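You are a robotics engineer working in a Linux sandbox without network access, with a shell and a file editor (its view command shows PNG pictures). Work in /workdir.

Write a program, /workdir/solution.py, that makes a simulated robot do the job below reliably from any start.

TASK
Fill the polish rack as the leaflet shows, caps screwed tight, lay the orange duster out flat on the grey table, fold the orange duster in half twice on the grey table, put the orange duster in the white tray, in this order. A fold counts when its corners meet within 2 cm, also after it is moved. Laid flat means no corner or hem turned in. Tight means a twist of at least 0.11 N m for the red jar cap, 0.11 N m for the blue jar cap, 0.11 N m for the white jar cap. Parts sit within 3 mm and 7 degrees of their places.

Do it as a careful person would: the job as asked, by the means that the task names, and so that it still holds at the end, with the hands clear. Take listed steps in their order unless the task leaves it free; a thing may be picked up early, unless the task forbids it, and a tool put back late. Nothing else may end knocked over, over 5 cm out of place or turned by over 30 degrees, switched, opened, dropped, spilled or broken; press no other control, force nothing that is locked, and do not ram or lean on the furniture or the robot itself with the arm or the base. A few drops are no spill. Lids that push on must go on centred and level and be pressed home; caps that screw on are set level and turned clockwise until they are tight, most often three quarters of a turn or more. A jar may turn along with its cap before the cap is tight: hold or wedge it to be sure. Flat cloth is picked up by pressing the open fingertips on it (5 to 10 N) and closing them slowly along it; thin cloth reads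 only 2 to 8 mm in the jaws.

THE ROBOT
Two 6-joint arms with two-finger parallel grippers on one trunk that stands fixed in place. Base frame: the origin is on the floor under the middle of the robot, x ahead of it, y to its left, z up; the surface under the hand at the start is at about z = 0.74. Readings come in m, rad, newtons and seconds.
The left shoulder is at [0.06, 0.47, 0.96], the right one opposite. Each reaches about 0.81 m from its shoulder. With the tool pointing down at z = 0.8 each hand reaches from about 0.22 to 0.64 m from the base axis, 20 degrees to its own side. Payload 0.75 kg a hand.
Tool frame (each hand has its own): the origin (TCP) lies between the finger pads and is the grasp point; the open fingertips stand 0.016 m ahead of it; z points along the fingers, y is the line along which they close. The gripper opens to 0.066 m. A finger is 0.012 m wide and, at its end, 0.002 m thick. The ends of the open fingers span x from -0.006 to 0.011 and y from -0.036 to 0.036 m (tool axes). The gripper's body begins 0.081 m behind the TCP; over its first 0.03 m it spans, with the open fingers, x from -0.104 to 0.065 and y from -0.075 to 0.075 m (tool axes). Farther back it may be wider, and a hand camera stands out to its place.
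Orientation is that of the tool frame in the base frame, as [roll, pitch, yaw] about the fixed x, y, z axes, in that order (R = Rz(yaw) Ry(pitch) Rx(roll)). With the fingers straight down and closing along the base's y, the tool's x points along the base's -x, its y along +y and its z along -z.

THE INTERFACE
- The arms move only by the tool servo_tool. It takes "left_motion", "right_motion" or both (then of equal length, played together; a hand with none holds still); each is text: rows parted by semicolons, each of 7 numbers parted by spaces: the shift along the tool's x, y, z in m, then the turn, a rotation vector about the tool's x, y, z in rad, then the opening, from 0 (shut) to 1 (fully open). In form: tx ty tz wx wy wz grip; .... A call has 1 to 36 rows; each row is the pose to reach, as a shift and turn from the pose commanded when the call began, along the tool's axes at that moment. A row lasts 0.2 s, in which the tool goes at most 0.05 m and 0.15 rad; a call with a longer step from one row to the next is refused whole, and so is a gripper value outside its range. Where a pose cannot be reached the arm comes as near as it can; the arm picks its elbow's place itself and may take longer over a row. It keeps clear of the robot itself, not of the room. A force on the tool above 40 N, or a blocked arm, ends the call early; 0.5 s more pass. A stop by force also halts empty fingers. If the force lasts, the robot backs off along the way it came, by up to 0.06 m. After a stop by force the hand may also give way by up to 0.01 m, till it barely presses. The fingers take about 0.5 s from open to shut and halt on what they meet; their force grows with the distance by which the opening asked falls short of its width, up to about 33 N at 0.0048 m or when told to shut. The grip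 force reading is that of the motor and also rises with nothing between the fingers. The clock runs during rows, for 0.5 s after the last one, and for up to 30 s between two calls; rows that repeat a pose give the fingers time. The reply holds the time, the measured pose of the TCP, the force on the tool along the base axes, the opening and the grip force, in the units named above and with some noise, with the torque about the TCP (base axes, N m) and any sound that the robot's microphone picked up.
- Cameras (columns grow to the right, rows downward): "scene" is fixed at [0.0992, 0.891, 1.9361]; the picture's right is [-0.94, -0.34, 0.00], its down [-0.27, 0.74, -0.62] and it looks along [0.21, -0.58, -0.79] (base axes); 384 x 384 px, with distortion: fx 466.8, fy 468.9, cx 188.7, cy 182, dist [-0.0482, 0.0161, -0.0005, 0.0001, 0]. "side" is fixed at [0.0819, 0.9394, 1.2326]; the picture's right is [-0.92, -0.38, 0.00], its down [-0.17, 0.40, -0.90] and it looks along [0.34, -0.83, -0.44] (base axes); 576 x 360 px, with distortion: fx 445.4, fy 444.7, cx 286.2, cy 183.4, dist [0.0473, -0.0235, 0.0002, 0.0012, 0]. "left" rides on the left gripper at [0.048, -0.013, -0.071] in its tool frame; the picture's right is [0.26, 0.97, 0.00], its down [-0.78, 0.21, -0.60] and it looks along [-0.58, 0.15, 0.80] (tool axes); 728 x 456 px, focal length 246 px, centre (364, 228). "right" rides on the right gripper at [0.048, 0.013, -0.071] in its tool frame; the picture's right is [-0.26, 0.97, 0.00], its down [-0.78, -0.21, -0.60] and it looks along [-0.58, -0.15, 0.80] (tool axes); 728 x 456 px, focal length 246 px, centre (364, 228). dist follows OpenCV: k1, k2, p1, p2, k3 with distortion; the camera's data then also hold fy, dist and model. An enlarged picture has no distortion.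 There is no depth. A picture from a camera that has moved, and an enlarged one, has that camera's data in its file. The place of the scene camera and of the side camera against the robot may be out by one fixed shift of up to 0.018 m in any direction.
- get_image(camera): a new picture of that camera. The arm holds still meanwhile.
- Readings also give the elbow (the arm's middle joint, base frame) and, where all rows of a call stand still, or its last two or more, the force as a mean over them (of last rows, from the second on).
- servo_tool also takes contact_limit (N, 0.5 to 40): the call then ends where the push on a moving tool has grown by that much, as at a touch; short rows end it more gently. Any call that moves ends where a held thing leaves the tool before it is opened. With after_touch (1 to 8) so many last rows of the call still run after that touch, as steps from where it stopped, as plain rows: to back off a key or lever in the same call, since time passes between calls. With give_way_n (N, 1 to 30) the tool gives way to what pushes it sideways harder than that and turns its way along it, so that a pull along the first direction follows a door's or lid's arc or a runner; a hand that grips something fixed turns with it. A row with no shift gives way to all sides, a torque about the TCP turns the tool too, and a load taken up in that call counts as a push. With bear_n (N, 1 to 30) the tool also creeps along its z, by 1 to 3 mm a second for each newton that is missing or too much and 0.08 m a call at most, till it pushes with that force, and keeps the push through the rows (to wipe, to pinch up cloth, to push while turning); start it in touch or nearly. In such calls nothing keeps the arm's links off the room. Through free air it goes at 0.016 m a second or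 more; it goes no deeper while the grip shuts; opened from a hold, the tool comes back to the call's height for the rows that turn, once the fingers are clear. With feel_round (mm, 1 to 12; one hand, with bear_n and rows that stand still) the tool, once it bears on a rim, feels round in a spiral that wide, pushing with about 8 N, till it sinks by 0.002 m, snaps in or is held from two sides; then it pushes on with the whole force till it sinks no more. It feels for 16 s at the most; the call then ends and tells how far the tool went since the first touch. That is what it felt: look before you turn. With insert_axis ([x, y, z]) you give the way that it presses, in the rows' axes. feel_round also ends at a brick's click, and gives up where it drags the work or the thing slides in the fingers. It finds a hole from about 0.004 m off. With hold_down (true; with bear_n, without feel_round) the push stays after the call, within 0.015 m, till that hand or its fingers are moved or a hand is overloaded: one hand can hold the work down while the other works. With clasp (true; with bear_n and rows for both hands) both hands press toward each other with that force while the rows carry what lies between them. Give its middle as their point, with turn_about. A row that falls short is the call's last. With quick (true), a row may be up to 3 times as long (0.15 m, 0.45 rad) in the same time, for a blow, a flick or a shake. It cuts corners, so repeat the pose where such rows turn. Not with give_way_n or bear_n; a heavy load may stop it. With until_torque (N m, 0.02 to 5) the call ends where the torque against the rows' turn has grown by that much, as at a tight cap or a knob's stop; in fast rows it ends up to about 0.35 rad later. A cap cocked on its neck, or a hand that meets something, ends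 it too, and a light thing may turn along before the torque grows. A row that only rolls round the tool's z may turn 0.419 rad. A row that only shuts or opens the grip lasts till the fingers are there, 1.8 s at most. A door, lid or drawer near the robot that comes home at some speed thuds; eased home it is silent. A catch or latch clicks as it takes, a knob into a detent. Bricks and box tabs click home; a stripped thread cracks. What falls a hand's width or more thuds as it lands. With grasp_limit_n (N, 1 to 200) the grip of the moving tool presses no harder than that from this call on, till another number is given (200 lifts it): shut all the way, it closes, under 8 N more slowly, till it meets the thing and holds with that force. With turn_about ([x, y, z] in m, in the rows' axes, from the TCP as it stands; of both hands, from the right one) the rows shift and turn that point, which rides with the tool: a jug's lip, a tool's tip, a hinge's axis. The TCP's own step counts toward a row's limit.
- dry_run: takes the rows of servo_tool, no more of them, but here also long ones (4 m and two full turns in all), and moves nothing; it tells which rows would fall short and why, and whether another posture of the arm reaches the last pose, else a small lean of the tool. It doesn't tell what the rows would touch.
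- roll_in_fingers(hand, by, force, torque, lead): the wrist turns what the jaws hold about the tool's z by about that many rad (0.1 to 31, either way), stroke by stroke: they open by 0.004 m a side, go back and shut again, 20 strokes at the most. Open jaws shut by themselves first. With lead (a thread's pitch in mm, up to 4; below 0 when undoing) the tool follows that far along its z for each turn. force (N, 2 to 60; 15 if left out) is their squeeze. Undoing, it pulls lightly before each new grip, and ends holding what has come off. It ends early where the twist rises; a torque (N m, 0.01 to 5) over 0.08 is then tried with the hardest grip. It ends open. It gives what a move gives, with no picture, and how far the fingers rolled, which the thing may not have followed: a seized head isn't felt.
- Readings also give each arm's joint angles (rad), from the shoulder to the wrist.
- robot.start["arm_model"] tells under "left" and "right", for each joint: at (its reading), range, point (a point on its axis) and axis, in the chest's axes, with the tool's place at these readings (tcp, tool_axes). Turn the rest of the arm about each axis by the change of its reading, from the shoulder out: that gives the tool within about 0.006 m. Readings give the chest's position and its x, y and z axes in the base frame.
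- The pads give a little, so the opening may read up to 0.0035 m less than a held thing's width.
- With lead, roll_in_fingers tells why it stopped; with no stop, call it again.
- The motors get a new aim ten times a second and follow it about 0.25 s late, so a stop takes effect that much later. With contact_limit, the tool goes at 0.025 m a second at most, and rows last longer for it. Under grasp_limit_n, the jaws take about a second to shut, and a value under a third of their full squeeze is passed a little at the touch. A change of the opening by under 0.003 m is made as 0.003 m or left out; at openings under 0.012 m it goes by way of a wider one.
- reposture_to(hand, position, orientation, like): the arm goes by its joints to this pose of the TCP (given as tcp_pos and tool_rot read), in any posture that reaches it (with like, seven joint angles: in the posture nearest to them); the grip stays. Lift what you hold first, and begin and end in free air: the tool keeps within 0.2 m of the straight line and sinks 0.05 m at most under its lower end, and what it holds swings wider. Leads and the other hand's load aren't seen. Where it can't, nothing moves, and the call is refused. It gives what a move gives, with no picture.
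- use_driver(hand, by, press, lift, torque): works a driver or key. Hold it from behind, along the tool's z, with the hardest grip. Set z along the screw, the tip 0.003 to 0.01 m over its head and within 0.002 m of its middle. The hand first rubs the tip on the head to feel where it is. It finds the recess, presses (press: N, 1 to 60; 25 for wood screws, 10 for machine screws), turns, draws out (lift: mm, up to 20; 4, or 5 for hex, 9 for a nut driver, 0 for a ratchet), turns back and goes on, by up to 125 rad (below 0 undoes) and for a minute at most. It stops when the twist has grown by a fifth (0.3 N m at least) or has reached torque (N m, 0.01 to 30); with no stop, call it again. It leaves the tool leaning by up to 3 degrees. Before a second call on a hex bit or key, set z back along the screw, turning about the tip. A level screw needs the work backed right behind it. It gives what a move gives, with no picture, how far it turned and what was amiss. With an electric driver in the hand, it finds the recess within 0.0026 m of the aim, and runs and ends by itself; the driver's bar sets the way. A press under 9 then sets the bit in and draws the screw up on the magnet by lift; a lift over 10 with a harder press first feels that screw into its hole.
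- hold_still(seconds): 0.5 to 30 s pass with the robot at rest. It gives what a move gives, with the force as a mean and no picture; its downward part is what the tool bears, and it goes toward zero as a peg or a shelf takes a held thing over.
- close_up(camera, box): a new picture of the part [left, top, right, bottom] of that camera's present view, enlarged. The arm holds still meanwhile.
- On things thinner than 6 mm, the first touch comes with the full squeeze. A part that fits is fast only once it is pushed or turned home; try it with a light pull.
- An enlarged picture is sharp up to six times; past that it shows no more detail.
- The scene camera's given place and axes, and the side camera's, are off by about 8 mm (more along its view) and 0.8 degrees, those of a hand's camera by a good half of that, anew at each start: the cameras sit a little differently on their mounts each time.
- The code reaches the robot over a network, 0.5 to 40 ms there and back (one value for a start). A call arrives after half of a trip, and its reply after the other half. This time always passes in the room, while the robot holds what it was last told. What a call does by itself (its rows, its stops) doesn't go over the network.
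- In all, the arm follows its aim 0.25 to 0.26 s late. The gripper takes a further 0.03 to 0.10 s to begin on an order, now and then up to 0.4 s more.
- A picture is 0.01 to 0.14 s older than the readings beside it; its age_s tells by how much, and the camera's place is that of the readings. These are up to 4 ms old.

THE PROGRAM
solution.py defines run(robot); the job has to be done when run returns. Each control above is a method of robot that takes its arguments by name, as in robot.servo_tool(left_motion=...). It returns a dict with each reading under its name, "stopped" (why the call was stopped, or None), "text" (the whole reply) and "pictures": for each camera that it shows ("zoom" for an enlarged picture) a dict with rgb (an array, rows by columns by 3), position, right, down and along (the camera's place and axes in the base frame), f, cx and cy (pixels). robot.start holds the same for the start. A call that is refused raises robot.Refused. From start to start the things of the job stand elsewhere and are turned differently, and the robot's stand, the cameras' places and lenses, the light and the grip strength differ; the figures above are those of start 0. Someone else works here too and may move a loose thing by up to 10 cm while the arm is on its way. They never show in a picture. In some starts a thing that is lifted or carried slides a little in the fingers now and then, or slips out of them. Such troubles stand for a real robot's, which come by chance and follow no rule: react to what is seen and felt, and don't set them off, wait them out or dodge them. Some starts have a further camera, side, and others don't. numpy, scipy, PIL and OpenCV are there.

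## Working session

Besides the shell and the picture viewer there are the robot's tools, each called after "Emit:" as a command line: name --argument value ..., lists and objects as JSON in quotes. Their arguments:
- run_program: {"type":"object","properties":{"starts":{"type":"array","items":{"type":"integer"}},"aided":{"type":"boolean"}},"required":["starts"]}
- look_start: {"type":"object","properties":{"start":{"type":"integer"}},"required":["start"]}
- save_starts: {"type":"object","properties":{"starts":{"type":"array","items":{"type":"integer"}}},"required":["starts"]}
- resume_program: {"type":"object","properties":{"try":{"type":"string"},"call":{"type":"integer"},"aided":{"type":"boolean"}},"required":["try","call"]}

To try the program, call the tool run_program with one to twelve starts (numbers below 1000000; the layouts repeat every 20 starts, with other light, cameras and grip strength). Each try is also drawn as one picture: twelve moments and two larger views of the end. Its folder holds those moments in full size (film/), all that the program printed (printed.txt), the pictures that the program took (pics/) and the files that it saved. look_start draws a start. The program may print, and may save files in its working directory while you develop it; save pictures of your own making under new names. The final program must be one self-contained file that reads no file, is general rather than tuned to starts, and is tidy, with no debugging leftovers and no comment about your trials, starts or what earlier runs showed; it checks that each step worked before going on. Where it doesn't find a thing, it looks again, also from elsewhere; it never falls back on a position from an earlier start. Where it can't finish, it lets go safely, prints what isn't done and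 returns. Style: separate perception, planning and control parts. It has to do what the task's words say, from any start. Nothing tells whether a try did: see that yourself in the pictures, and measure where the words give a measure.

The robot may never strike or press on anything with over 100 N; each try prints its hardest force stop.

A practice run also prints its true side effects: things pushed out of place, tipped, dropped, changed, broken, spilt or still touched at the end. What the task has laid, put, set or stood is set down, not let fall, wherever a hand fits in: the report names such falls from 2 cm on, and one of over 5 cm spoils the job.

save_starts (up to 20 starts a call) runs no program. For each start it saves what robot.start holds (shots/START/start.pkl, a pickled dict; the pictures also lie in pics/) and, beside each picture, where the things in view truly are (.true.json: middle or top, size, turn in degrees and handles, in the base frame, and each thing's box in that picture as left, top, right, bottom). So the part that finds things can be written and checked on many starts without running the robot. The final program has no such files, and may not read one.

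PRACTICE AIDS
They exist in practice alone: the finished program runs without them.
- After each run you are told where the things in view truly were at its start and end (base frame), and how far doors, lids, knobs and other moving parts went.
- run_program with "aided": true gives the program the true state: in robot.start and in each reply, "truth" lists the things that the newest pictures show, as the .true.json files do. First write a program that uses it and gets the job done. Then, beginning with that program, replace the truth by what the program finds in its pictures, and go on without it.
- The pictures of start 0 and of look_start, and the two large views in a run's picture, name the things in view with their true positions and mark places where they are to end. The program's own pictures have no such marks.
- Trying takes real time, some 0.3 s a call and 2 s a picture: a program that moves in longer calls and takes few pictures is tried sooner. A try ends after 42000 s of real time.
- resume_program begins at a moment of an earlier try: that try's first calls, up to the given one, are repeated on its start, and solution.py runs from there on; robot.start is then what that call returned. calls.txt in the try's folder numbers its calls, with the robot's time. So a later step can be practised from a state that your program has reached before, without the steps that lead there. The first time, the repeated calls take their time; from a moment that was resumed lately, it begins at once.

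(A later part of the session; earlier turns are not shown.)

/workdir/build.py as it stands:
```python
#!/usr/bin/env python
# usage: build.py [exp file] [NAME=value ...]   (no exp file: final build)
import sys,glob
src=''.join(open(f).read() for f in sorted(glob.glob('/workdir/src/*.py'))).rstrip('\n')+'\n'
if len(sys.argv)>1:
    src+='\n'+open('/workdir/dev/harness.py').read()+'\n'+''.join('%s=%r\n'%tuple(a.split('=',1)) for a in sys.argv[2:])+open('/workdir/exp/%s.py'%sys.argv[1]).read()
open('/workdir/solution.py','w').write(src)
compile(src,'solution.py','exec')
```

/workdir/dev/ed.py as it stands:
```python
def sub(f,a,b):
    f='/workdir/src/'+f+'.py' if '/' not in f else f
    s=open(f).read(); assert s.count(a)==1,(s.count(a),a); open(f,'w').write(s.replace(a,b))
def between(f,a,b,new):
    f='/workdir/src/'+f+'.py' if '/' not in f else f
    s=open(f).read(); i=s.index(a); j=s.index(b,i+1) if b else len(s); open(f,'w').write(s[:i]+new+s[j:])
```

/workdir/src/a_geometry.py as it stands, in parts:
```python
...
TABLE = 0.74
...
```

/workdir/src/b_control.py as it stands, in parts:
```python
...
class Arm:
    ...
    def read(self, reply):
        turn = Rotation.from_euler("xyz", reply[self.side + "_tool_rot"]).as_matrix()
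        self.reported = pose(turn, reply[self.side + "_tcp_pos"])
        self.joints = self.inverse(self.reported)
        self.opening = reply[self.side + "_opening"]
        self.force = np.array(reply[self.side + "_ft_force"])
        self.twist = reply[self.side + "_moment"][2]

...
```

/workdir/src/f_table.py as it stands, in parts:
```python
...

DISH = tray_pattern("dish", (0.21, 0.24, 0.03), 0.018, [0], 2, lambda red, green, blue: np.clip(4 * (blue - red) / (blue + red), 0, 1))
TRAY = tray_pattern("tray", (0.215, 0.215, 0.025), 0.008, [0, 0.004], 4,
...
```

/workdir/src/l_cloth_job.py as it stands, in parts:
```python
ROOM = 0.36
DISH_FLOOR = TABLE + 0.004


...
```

```bash
cd /workdir && python - <<'E'
exec(open('dev/ed.py').read())
sub('src/f_table.py','(0.21, 0.24, 0.03), 0.018, [0], 2','(0.21, 0.24, 0.03), 0.016, [0.0021], 2')
sub('src/l_cloth_job.py','DISH_FLOOR = TABLE + 0.004\n','')
E
./build.py c1; cat exp/cl3.py | head -120; cat exp/x5.py | head -60
```

```text
exec(open('/workdir/exp/cl2.py').read())
LEANS=np.array(sorted([(a,b,0) for a in np.arange(-15,16)*.08 for b in np.arange(-15,16)*.08],key=lambda v:np.hypot(*v[:2])))
def stance(arm,tip,yaw,lean=np.zeros(3)):
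    for l in LEANS+lean:
        T=at_tip(tip,downward(yaw,norm(l),bearing(l)))
        if norm(l)<1.2 and arm.reaches(T,.08) and arm.solve(T)[4]>.35: return T
    raise Setback('unreachable %s %s'%(arm.side,mm(tip)))
def corners_of(sp):
    idx,like=sp.tips(); P=sp.at(idx[np.argsort(-like)[:4]]); c=P.mean(0)
    return [P[np.argmax((P-c)@d)] for d in ([1,1,0],[1,-1,0],[-1,1,0],[-1,-1,0])]
def refine(body,arm,p,z=TABLE+THICKNESS,tol=.025):
    v=body.look(arm,[p],.06); sp=Spread([v],z); idx,like=sp.tips()
    ok=[(norm((sp.at(i)-p)[:2]),i) for i,l in zip(idx,like) if l>.3 and (not len(sp.unseen) or norm(sp.unseen-sp.at(i)).min()>.008)]
    if not ok or min(ok)[0]>tol: say('  no corner',arm.side); return p
    q=sp.at(min(ok)[1]); say('  corner',arm.side,mm(q-p)); return q
def pinch2(body,G,width=.044,depth=.006,look=1):
    arms=list(G); g=width/FULL_OPENING
    G={a:shifted(T,(TABLE-min(apply(T,[0,s*width/2,FINGERTIP])[2] for s in (-1,1)))*Z) for a,T in G.items()}
    body.move({a:shifted(G[a],.03*Z) for a in G},speed=.1,grip=g)
    body.move({a:shifted(G[a],.012*Z) for a in G},speed=.08)
    body.move({a:shifted(G[a],-depth*Z) for a in G},speed=.05,rest=1,pressing=True); state(body,' down',arms)
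    if look>1: close_look(body,arms)
    ws=[*np.arange(width-.008,.012,-.008),0,0]
    r=body.servo({a:[[0,0,0,0,0,0,w/FULL_OPENING] for k,w in enumerate(ws)] for a in G})
    if r['stopped']: body.set_grip(arms,0,2)
    state(body,' shut',arms)

def fold1(body,sp,side=0,inset=.012,short=.018,H=.085,endlean=.4):
    L,R=body.arms; fl,fr,nl,nr=corners_of(sp); c=(fl+fr+nl+nr)/4
    src={L:fl,R:fr}; dst={L:nl,R:nr}
    def plan(): return dict(zip(body.arms,pair(*[pinch_options(a,at_height(src[a]+inset*unit(c-src[a]),TABLE+.002),unit(c-src[a]),.3) for a in body.arms])))
    G=plan(); body.move({a:shifted(G[a],.06*Z) for a in G},grip=1)
    for a in G:
        q=refine(body,a,src[a]); G[a]=shifted(G[a],(q-src[a])*[1,1,0]); src[a]=q
    say('pinch',[describe(T) for T in G.values()]); pinch2(body,G,look=1)
    u=unit(nl+nr-fl-fr); P0={a:(tip_of(a.tool),yaw_of(a.tool)) for a in G}
    def way(a,ss):
        p0,y0=P0[a]; y1=y0+2*wrap(bearing(u)+np.pi/2-y0,np.pi); p1=at_height(dst[a]-short*u+side*np.cross(u,Z)+.008*unit(sum(dst.values())-2*dst[a]),TABLE+.014)
        return [stance(a,p0+(p1-p0)*s+H*np.sin(np.pi*s**.75)*Z,y0+(y1-y0)*min(1,s/.8),endlean*s*unit(c-dst[a])) for s in ss]
    body.follow({a:way(a,[.05,.15,.3,.45,.6,.7]) for a in G},speed=.12); snap(body,'side',c+.05*Z,.25); state(body,' mid',G)
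    for a in G: dst[a]=refine(body,a,dst[a]-.015*u,tol=.04)
    u=unit(np.cross(Z,dst[L]-dst[R]))
    body.follow({a:way(a,[.8,.9]) for a in G},speed=.1)
    body.follow({a:way(a,[1]) for a in G},speed=.06); snap(body,'side',c+.05*Z,.25); state(body,' laid',G); say(mm(dst[L]),mm(dst[R]))
    say([describe(a.tool) for a in G]); body.set_grip(list(G),.02,1)
    body.follow({a:[shifted(a.tool,.02*unit(dst[a]-c)+.015*Z),shifted(a.tool,.03*unit(dst[a]-c)+.08*Z)] for a in G},speed=.12); snap(body,'side',c+.02*Z,.2)
def box_of(sp):
    (x,y),(w,h),a=cv2.minAreaRect(sp.outline[:,:2].astype(np.float32)); a=np.radians(a)
    if w>h: w,h,a=h,w,a+np.pi/2
    a=wrap(a,np.pi); return np.array([x,y,TABLE]),heading(a),heading(a+np.pi/2),w,h

def edge_at(body,arm,p,u):
    sp=Spread([body.look(arm,[p],.06)],TABLE+.006); P=sp.outline; P=P[np.abs(np.cross(P-p,u)[:,2])<.006]; return P[np.argmin(norm(P-p))]
def withdraw(body,arms,aways):
    W={}
    for a,d in zip(arms,aways):
        p=tip_of(a.tool); l=unit(a.tool[:3,2]*[1,1,0])*angle_between(a.tool[:3,2],-Z)
        W[a]=[stance(a,p+.02*d+.015*Z,yaw_of(a.tool),l),stance(a,p+.03*d+.08*Z,yaw_of(a.tool),l)]
    body.follow(W,speed=.12)
def fold2(body,sp,arm,along=.045,short=.034,H=.1,endz=.02):
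    fl,fr,nl,nr=corners_of(sp); c=(fl+fr+nl+nr)/4
    (sn,sf),(dn,df)=((nr,fr),(nl,fl)) if arm is body.right else ((nl,fl),(nr,fr))
    u=unit(dn-sn); e=unit(np.cross(u,Z)); e*=np.sign(e@(sf-sn)); other=body.arms[arm is body.left]
    if along: src,d,inner,width,tilt=sn+along*unit(sf-sn),u,.025,.036,.28
    else: src,d,inner,width,tilt=sn,unit(u+e),.032,.044,.1
    y0=near_yaw(arm,src,bearing(d)-np.pi/2)
    if not along: y0=arm.bearing_to(dn)+wrap(bearing(u)-np.pi/2-arm.bearing_to(dn),np.pi); y0+=wrap(bearing(d)-bearing(u))
    G=stance(arm,at_height(src+(inner-width/2)*d,TABLE+.004),y0,tilt*d); say(describe(G))
    body.move({other:parking(other),arm:shifted(G,.06*Z)},grip=1)
    q=edge_at(body,arm,src,d) if along else refine(body,arm,src); G=shifted(G,(q-src)*[1,1,0])
    pinch2(body,{arm:G},width=width,depth=.004); p0=tip_of(arm.tool)
    def way(ss):
        e1=unit(df-dn); u1=np.cross(e1,Z); u1*=np.sign(u1@u); y1=y0+2*wrap(bearing(u)-np.pi/2-y0,np.pi)+wrap(bearing(u1)-bearing(u))
        p1=at_height(dn+(along or .008)*e1-short*u1,TABLE+endz)
        return {arm:[stance(arm,p0+(p1-p0)*s+H*(2*np.sqrt(s*(1-s)) if s>.5 else np.sin(np.pi*s))*Z,y0+(y1-y0)*min(1,s/.8),tilt*d*(1-s)-.3*s*u) for s in ss]}
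    body.follow(way([.05,.15]),speed=.1); close_look(body,[arm]); state(body,' lifted',[arm])
    body.follow(way([.3,.45,.6]),speed=.12); snap(body,'side',c+.05*Z,.2)
    v=body.look(arm,[dn,df],.04); s2=Spread([v],TABLE+.007); e0=unit(df-dn); P=s2.outline; t=(P-dn)@e0; off=(P-dn)@u
    ok=(t>.02)&(t<norm(df-dn)-.025)&(np.abs(off)<.03)
    if len(s2.unseen): ok&=norm(P[:,None]-s2.unseen).min(1)>.004
    k=np.polyfit(t[ok],off[ok],1); say('edge',ok.sum(),mm(k[1]),dg(k[0])); w=norm(df-dn); dn=dn+k[1]*u; df=df+(k[1]+k[0]*w)*u
    body.follow(way([.7,.8,.9,.96]),speed=.1); body.look(arm,[dn,df],.03); body.follow(way([1]),speed=.06); snap(body,'side',c+.05*Z,.2); state(body,' laid',[arm]); say(describe(arm.tool),mm(dn),mm(df))
    body.set_grip([arm],.025,1); withdraw(body,[arm],[u]); snap(body,'side',c+.02*Z,.2)

def to_tray(body,sp,tray,tyaw,tilt=.55,width=.06,inset=.016):
    L,arm=body.arms; fl,fr,nl,nr=corners_of(sp); c=(fl+fr+nl+nr)/4; p=(nr+fr)/2; u=unit(np.cross(Z,fr-nr))
    y0=near_yaw(arm,p,bearing(u)-np.pi/2); G=stance(arm,at_height(p+inset*u,TABLE+.02),y0,tilt*u); say(describe(G))
    body.move({L:parking(L),arm:shifted(G,.07*Z)},grip=1); body.look(arm,[p],.08)
    pinch2(body,{arm:G},width=width,depth=.001,look=2); p0=tip_of(arm.tool); snap(body,'side',c+.02*Z,.2)
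    body.follow({arm:[stance(arm,p0+.03*Z+.005*u,y0,tilt*u),stance(arm,p0+.09*Z+.03*u,y0,.3*u),stance(arm,p0+.17*Z+.06*u,y0,.1*u)]},speed=.1); state(body,' lifted',[arm]); snap(body,'side',c+.08*Z,.2)
    v=heading(tyaw); y1=y0+wrap(tyaw-bearing(u))
    def at(d,h,l): return stance(arm,at_height(tray+d*v,TABLE+h),y1,l*v)
    body.move({arm:at(.04,.2,.1)},speed=.15,rest=2); snap(body,'scene',tray+.08*Z,.25)
    body.follow({arm:[at(.04,.135,.1),at(.015,.11,.2),at(-.02,.07,.3),at(-.05,.04,.35),at(-.06,.028,.35)]},speed=.08); state(body,' laid',[arm]); say(describe(arm.tool)); body.look(arm,[tray],.1); snap(body,'side',tray,.2)
    body.set_grip([arm],.035,1); p=tip_of(arm.tool)
    body.follow({arm:[stance(arm,p-.012*v+.03*Z,y1,.3*v),stance(arm,p-.02*v+.12*Z,y1,.3*v)]},speed=.1); body.set_grip([arm],1,1); body.look(arm,[tray],.1); say(cloth_truth()); snap(body,'side',tray,.2)
def offsets(dirn):
    C=np.array(D.truth['orange duster']['own_corners']); C=C[np.argsort(C[:,2])]; a=heading(dirn); 
    C0=np.array(D.truth['orange duster']['own_corners']); d=C0-C0[0]
    say('OFFSETS along',mm(d@a),'across',mm(d@np.cross(a,Z)),'z',mm(d[:,2]),'spread',mm(norm((C0[:,None]-C0)[...,:2]).max()))
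exec(open('/workdir/exp/cl3.py').read())
def offsets(dirn):
    C=np.array(D.truth['orange duster']['own_corners']); C=C[np.argsort(C[:,2])]; a=heading(dirn); 
    C0=np.array(D.truth['orange duster']['own_corners']); d=C0-C0[0]
    say('OFFSETS along',mm(d@a),'across',mm(d@np.cross(a,Z)),'z',mm(d[:,2]),'spread',mm(norm((C0[:,None]-C0)[...,:2]).max()))
def carry(body,sp,kind):
    L,arm=body.arms; fl,fr,nl,nr=corners_of(sp); c=(fl+fr+nl+nr)/4; us=unit(np.cross(Z,fr-nr)); offsets(bearing(us))
    if kind=='A': p,u,tilt,width,inset=nr+.22*(fr-nr),us,.55,.06,.016
    if kind=='B': p,u,tilt,width,inset=nr+.5*(nl-nr),unit(fr-nr),.45,.046,.012
    if kind=='C': p,u,tilt,width,inset=nr+.75*(nl-nr),unit(fr-nr),.45,.046,.012
    if kind in 'DE': p,u,tilt,width,inset=nr+.45*(fr-nr),us,.6,.064,.022
    y0=near_yaw(arm,p,bearing(u)-np.pi/2); G=stance(arm,at_height(p+inset*u,TABLE+.02),y0,tilt*u); say(describe(G))
    body.move({L:parking(L),arm:shifted(G,.07*Z)},grip=1)
    q=edge_at(body,arm,p,u); say(mm(q-p))
    T=shifted(G,(TABLE-min(apply(G,[0,s*width/2,FINGERTIP])[2] for s in (-1,1)))*Z)
    body.move({arm:shifted(T,.03*Z-.005*u)},grip=width/FULL_OPENING); body.move({arm:shifted(T,.001*Z)},speed=.04,rest=1); state(body,' down',[arm]); close_look(body,[arm])
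    end=.017 if kind=='D' else .0; ws=[.052,.04,.028,.017]
    for w in ws: body.move({arm:shifted(T,-(width-w)/2*np.sin(tilt)*Z*.8+(width-w)*.25*u)},grip=w/FULL_OPENING,speed=.04,rest=1)
    if not end: body.set_grip([arm],0,1)
    state(body,' shut',[arm]); say(D.reply['right_grasp_force']); close_look(body,[arm]); p0=tip_of(arm.tool)
    body.follow({arm:[stance(arm,p0+.03*Z+.005*u,y0,tilt*u),stance(arm,p0+.09*Z+.03*u,y0,.3*u),stance(arm,p0+.17*Z+.06*u,y0,.1*u)]},speed=.1); state(body,' lifted',[arm]); snap(body,'side',c+.08*Z,.2)
    tray=np.array([.708,-.382,TABLE]); tyaw=np.radians(19); v=heading(tyaw); y1=y0+wrap(tyaw-bearing(u)); tray=tray+np.cross(Z,v)*((p-c)@np.cross(Z,u))
    def at(d,h,l): return stance(arm,at_height(tray+d*v,TABLE+h),y1,l*v)
    body.move({arm:at(.04,.2,.1)},speed=.15,rest=2)
    body.follow({arm:[at(.04,.135,.1),at(.015,.11,.2),at(-.02,.07,.3),at(-.05,.04,.35),at(-.06,.028,.35)]},speed=.08); state(body,' laid',[arm]); snap(body,'side',tray,.2)
    body.set_grip([arm],.035,1); p=tip_of(arm.tool)
    body.follow({arm:[stance(arm,p-.012*v+.03*Z,y1,.3*v),stance(arm,p-.02*v+.12*Z,y1,.3*v)]},speed=.1); body.set_grip([arm],1,1); snap(body,'side',tray,.2); offsets(bearing(us)+wrap(tyaw-bearing(u)))
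def run(robot):
    b=restore(robot,'024_start7','f2'); carry(b.body,b.sp,KIND)
```

Emit:
run_program --starts '[406,407,408,409,412,419]' --aided true

```text
start 406: the program ran to its end; ended at 954 s after 390 calls; force stops 1, the hardest at 40 N; side effects: wash tub was pushed out of place; picture: runs/045_start406/film.png
truly, at the start (base frame, m): coarse compound jar middle [0.472, 0.376, 0.773], turned 147.0 degrees; fine compound jar middle [0.485, 0.286, 0.773], turned -90.0 degrees; finish compound jar middle [0.472, 0.439, 0.773], turned 147.0 degrees; rough sanding block middle [0.45, 0.193, 0.774], turned -90.0 degrees; smooth sanding block middle [0.45, 0.239, 0.774], turned -90.0 degrees; red jar cap middle [0.415, 0.286, 0.753], turned 90.0 degrees; blue jar cap middle [0.367, 0.413, 0.752], turned 105.0 degrees; white jar cap middle [0.415, 0.348, 0.753], turned 90.0 degrees; orange duster middle [0.406, -0.215, 0.764], its own corners [[0.421, -0.197, 0.747], [0.477, -0.278, 0.75], [0.457, -0.182, 0.789], [0.319, -0.1, 0.782]], 32% lying open; grey table top [0.648, -0.005, 0.74], turned -90.0 degrees; linen tray top [0.699, -0.365, 0.744], turned -104.0 degrees; hard rubber board middle [0.51, 0.305, 0.743], turned -90.0 degrees; blue dish middle [0.434, -0.222, 0.755], turned -92.0 degrees; beech polish rack middle [0.58, 0.305, 0.759], turned -90.0 degrees
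truly, at the end (base frame, m): coarse compound jar middle [0.473, 0.368, 0.773], turned 148.0 degrees; fine compound jar middle [0.487, 0.278, 0.773], turned -89.0 degrees; finish compound jar middle [0.472, 0.431, 0.773], turned 148.0 degrees; rough sanding block middle [0.453, 0.186, 0.774], turned -89.0 degrees; smooth sanding block middle [0.452, 0.233, 0.774], turned -89.0 degrees; red jar cap middle [0.417, 0.277, 0.753], turned 91.0 degrees; blue jar cap middle [0.367, 0.412, 0.751], turned 104.0 degrees; white jar cap middle [0.417, 0.339, 0.753], turned 91.0 degrees; orange duster middle [0.418, -0.016, 0.75], its own corners [[0.444, -0.107, 0.743], [0.269, -0.014, 0.678], [0.431, -0.04, 0.743], [0.603, -0.005, 0.743]], 49% lying open; grey table top [0.648, -0.005, 0.74], turned -90.0 degrees; linen tray top [0.72, -0.361, 0.744], turned -102.0 degrees; blue dish middle [0.441, -0.255, 0.755], turned -57.0 degrees; polish leaflet middle [0.875, -0.005, 0.873], turned -90.0 degrees; beech polish rack middle [0.582, 0.298, 0.759], turned -89.0 degrees; hard rubber board middle [0.512, 0.297, 0.743], turned -89.0 degrees; white tray middle [0.72, -0.361, 0.752], turned -102.0 degrees

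start 407: the program ran to its end; ended at 1004 s after 394 calls; force stops 0; side effects: none; picture: runs/045_start407/film.png
truly, at the start (base frame, m): coarse compound jar middle [0.485, 0.348, 0.773], turned -90.0 degrees; fine compound jar middle [0.485, 0.286, 0.773], turned -90.0 degrees; finish compound jar middle [0.492, 0.459, 0.771], turned 99.0 degrees; rough sanding block middle [0.45, 0.193, 0.774], turned -90.0 degrees; smooth sanding block middle [0.45, 0.239, 0.774], turned -90.0 degrees; red jar cap middle [0.415, 0.286, 0.753], turned 90.0 degrees; blue jar cap middle [0.406, 0.444, 0.753], turned -120.0 degrees; white jar cap middle [0.43, 0.389, 0.753], turned -86.0 degrees; orange duster middle [0.408, -0.352, 0.764], its own corners [[0.422, -0.334, 0.747], [0.479, -0.415, 0.75], [0.459, -0.319, 0.789], [0.319, -0.239, 0.782]], 32% lying open; grey table top [0.648, -0.005, 0.74], turned -90.0 degrees; linen tray top [0.708, -0.382, 0.744], turned -71.0 degrees; blue dish middle [0.435, -0.36, 0.755], turned -92.0 degrees; hard rubber board middle [0.51, 0.305, 0.743], turned -90.0 degrees
truly, at the end (base frame, m): coarse compound jar middle [0.486, 0.35, 0.773], turned -90.0 degrees; fine compound jar middle [0.486, 0.288, 0.773], turned -90.0 degrees; finish compound jar middle [0.493, 0.462, 0.771], turned 98.0 degrees; rough sanding block middle [0.441, 0.194, 0.774], turned -89.0 degrees; smooth sanding block middle [0.451, 0.24, 0.774], turned -90.0 degrees; red jar cap middle [0.416, 0.288, 0.753], turned 90.0 degrees; blue jar cap middle [0.407, 0.445, 0.753], turned -120.0 degrees; white jar cap middle [0.431, 0.391, 0.753], turned -85.0 degrees; orange duster middle [0.425, -0.017, 0.751], its own corners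 [[0.362, -0.092, 0.743], [0.605, -0.028, 0.767], [0.367, -0.136, 0.743], [0.372, 0.086, 0.746]], 46% lying open; grey table top [0.648, -0.005, 0.74], turned -90.0 degrees; linen tray top [0.708, -0.382, 0.744], turned -71.0 degrees; polish leaflet middle [0.881, -0.001, 0.873], turned -90.0 degrees; beech polish rack middle [0.581, 0.307, 0.759], turned -90.0 degrees; hard rubber board middle [0.511, 0.307, 0.743], turned -90.0 degrees; blue dish middle [0.435, -0.36, 0.755], turned -92.0 degrees; white tray middle [0.708, -0.382, 0.752], turned -71.0 degrees

start 408: the program ran to its end; ended at 352 s after 164 calls; force stops 0; side effects: wash tub was pushed out of place; picture: runs/045_start408/film.png
truly, at the start (base frame, m): coarse compound jar middle [0.435, 0.398, 0.773], turned -90.0 degrees; fine compound jar middle [0.435, 0.336, 0.773], turned -90.0 degrees; finish compound jar middle [0.447, 0.494, 0.773], turned -64.0 degrees; rough sanding block middle [0.4, 0.243, 0.774], turned -90.0 degrees; smooth sanding block middle [0.4, 0.289, 0.774], turned -90.0 degrees; red jar cap middle [0.365, 0.336, 0.753], turned 90.0 degrees; blue jar cap middle [0.319, 0.5, 0.751], turned 70.0 degrees; white jar cap middle [0.379, 0.425, 0.753], turned 113.0 degrees; orange duster middle [0.38, -0.173, 0.764], its own corners [[0.394, -0.155, 0.747], [0.452, -0.235, 0.75], [0.43, -0.139, 0.789], [0.29, -0.061, 0.782]], 32% lying open; grey table top [0.598, 0.045, 0.74], turned -90.0 degrees; linen tray top [0.65, -0.311, 0.744], turned -96.0 degrees; blue dish middle [0.408, -0.18, 0.755], turned -91.0 degrees; hard rubber board middle [0.46, 0.355, 0.743], turned -90.0 degrees; beech polish rack middle [0.53, 0.355, 0.759], turned -90.0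 degrees
truly, at the end (base frame, m): coarse compound jar middle [0.435, 0.398, 0.773], turned -90.0 degrees; fine compound jar middle [0.435, 0.336, 0.773], turned -90.0 degrees; finish compound jar middle [0.447, 0.494, 0.773], turned -64.0 degrees; rough sanding block middle [0.4, 0.243, 0.774], turned -90.0 degrees; smooth sanding block middle [0.4, 0.289, 0.774], turned -90.0 degrees; red jar cap middle [0.365, 0.336, 0.753], turned 90.0 degrees; blue jar cap middle [0.319, 0.5, 0.751], turned 70.0 degrees; white jar cap middle [0.379, 0.425, 0.753], turned 113.0 degrees; orange duster middle [0.323, 0.028, 0.746], its own corners [[0.26, -0.1, 0.762], [0.255, -0.1, 0.743], [0.265, 0.164, 0.75], [0.272, 0.167, 0.755]], 51% lying open; grey table top [0.598, 0.045, 0.74], turned -90.0 degrees; linen tray top [0.65, -0.311, 0.744], turned -96.0 degrees; hard rubber board middle [0.46, 0.355, 0.743], turned -90.0 degrees; beech polish rack middle [0.53, 0.355, 0.759], turned -90.0 degrees; polish leaflet middle [0.825, 0.045, 0.873], turned -90.0 degrees; blue dish middle [0.407, -0.277, 0.755], turned -90.0 degrees

start 409: the program ran to its end; ended at 686 s after 293 calls; force stops 0; side effects: none; picture: runs/045_start409/film.png
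truly, at the start (base frame, m): coarse compound jar middle [0.485, 0.348, 0.773], turned -90.0 degrees; fine compound jar middle [0.485, 0.286, 0.773], turned -90.0 degrees; finish compound jar middle [0.485, 0.41, 0.773], turned -90.0 degrees; rough sanding block middle [0.45, 0.193, 0.774], turned -90.0 degrees; smooth sanding block middle [0.361, 0.422, 0.768], turned 2.0 degrees; red jar cap middle [0.415, 0.286, 0.753], turned 90.0 degrees; blue jar cap middle [0.424, 0.406, 0.753], turned -121.0 degrees; white jar cap middle [0.415, 0.348, 0.753], turned 90.0 degrees; orange duster middle [0.411, -0.347, 0.764], its own corners [[0.425, -0.328, 0.747], [0.483, -0.409, 0.75], [0.461, -0.313, 0.789], [0.321, -0.234, 0.782]], 32% lying open; grey table top [0.648, -0.005, 0.74], turned -90.0 degrees; linen tray top [0.708, -0.368, 0.744], turned -101.0 degrees; hard rubber board middle [0.51, 0.305, 0.743], turned -90.0 degrees; beech polish rack middle [0.58, 0.305, 0.759], turned -90.0 degrees
truly, at the end (base frame, m): coarse compound jar middle [0.485, 0.348, 0.773], turned -90.0 degrees; fine compound jar middle [0.485, 0.286, 0.773], turned -90.0 degrees; finish compound jar middle [0.485, 0.41, 0.773], turned -90.0 degrees; rough sanding block middle [0.451, 0.195, 0.774], turned -89.0 degrees; smooth sanding block middle [0.361, 0.422, 0.768], turned 2.0 degrees; red jar cap middle [0.415, 0.286, 0.753], turned 90.0 degrees; blue jar cap middle [0.424, 0.406, 0.753], turned -121.0 degrees; white jar cap middle [0.415, 0.348, 0.753], turned 90.0 degrees; orange duster middle [0.45, -0.061, 0.743], its own corners [[0.564, -0.217, 0.743], [0.605, 0.051, 0.745], [0.335, 0.097, 0.743], [0.298, -0.175, 0.747]], 100% lying open; grey table top [0.648, -0.005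, 0.74], turned -90.0 degrees; linen tray top [0.708, -0.368, 0.744], turned -101.0 degrees; hard rubber board middle [0.51, 0.305, 0.743], turned -90.0 degrees; blue dish middle [0.439, -0.354, 0.755], turned -91.0 degrees; beech polish rack middle [0.58, 0.305, 0.759], turned -90.0 degrees

start 412: the program ran to its end; ended at 594 s after 256 calls; force stops 0; side effects: none; picture: runs/045_start412/film.png
truly, at the start (base frame, m): coarse compound jar middle [0.435, 0.298, 0.773], turned -90.0 degrees; fine compound jar middle [0.435, 0.236, 0.773], turned -90.0 degrees; finish compound jar middle [0.308, 0.334, 0.77], turned 165.0 degrees; rough sanding block middle [0.4, 0.143, 0.774], turned -90.0 degrees; smooth sanding block middle [0.317, 0.408, 0.768], turned -57.0 degrees; red jar cap middle [0.365, 0.236, 0.753], turned 90.0 degrees; blue jar cap middle [0.379, 0.411, 0.751], turned -79.0 degrees; white jar cap middle [0.365, 0.298, 0.753], turned 90.0 degrees; orange duster middle [0.384, -0.404, 0.764], its own corners [[0.398, -0.385, 0.747], [0.457, -0.465, 0.75], [0.434, -0.369, 0.789], [0.293, -0.292, 0.782]], 31% lying open; grey table top [0.598, -0.055, 0.74], turned -90.0 degrees; linen tray top [0.657, -0.419, 0.744], turned -97.0 degrees; hard rubber board middle [0.46, 0.255, 0.743], turned -90.0 degrees; beech polish rack middle [0.53, 0.255, 0.759], turned -90.0 degrees; blue dish middle [0.412, -0.41, 0.755], turned -91.0 degrees
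truly, at the end (base frame, m): coarse compound jar middle [0.435, 0.298, 0.773], turned -90.0 degrees; fine compound jar middle [0.435, 0.236, 0.773], turned -90.0 degrees; finish compound jar middle [0.308, 0.334, 0.77], turned 165.0 degrees; rough sanding block middle [0.4, 0.143, 0.774], turned -90.0 degrees; smooth sanding block middle [0.317, 0.408, 0.768], turned -57.0 degrees; red jar cap middle [0.365, 0.236, 0.753], turned 90.0 degrees; blue jar cap middle [0.379, 0.411, 0.751], turned -79.0 degrees; white jar cap middle [0.365, 0.298, 0.753], turned 90.0 degrees; orange duster middle [0.43, -0.063, 0.743], its own corners [[0.555, 0.086, 0.743], [0.285, 0.06, 0.757], [0.3, -0.207, 0.747], [0.574, -0.191, 0.743]], 100% lying open; grey table top [0.598, -0.055, 0.74], turned -90.0 degrees; linen tray top [0.657, -0.419, 0.744], turned -97.0 degrees; blue dish middle [0.411, -0.416, 0.755], turned -91.0 degrees; white tray middle [0.657, -0.419, 0.752], turned -97.0 degrees

start 419: the program ran to its end; ended at 525 s after 229 calls; force stops 0; side effects: none; picture: runs/045_start419/film.png
truly, at the start (base frame, m): coarse compound jar middle [0.435, 0.498, 0.773], turned -90.0 degrees; fine compound jar middle [0.435, 0.436, 0.773], turned -90.0 degrees; finish compound jar middle [0.426, 0.572, 0.773], turned 14.0 degrees; rough sanding block middle [0.4, 0.343, 0.774], turned -90.0 degrees; smooth sanding block middle [0.4, 0.389, 0.774], turned -90.0 degrees; red jar cap middle [0.365, 0.436, 0.753], turned 90.0 degrees; blue jar cap middle [0.345, 0.542, 0.753], turned -3.0 degrees; white jar cap middle [0.365, 0.498, 0.753], turned 90.0 degrees; orange duster middle [0.364, -0.126, 0.764], its own corners [[0.377, -0.106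, 0.747], [0.439, -0.184, 0.75], [0.413, -0.089, 0.789], [0.269, -0.018, 0.782]], 32% lying open; grey table top [0.598, 0.145, 0.74], turned -90.0 degrees; linen tray top [0.625, -0.195, 0.744], turned -90.0 degrees; blue dish middle [0.392, -0.131, 0.755], turned -88.0 degrees; hard rubber board middle [0.46, 0.455, 0.743], turned -90.0 degrees; beech polish rack middle [0.53, 0.455, 0.759], turned -90.0 degrees; white tray middle [0.625, -0.195, 0.752], turned -90.0 degrees
truly, at the end (base frame, m): coarse compound jar middle [0.435, 0.498, 0.773], turned -90.0 degrees; fine compound jar middle [0.435, 0.436, 0.773], turned -90.0 degrees; finish compound jar middle [0.426, 0.572, 0.773], turned 14.0 degrees; rough sanding block middle [0.4, 0.343, 0.774], turned -90.0 degrees; smooth sanding block middle [0.4, 0.389, 0.774], turned -90.0 degrees; red jar cap middle [0.365, 0.436, 0.753], turned 90.0 degrees; blue jar cap middle [0.345, 0.542, 0.753], turned -3.0 degrees; white jar cap middle [0.365, 0.498, 0.753], turned 90.0 degrees; orange duster middle [0.417, 0.137, 0.743], its own corners [[0.269, 0.26, 0.749], [0.294, -0.001, 0.757], [0.567, 0.009, 0.743], [0.54, 0.287, 0.743]], 100% lying open; grey table top [0.598, 0.145, 0.74], turned -90.0 degrees; linen tray top [0.625, -0.195, 0.744], turned -90.0 degrees; hard rubber board middle [0.46, 0.455, 0.743], turned -90.0 degrees; beech polish rack middle [0.53, 0.455, 0.759], turned -90.0 degrees
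```

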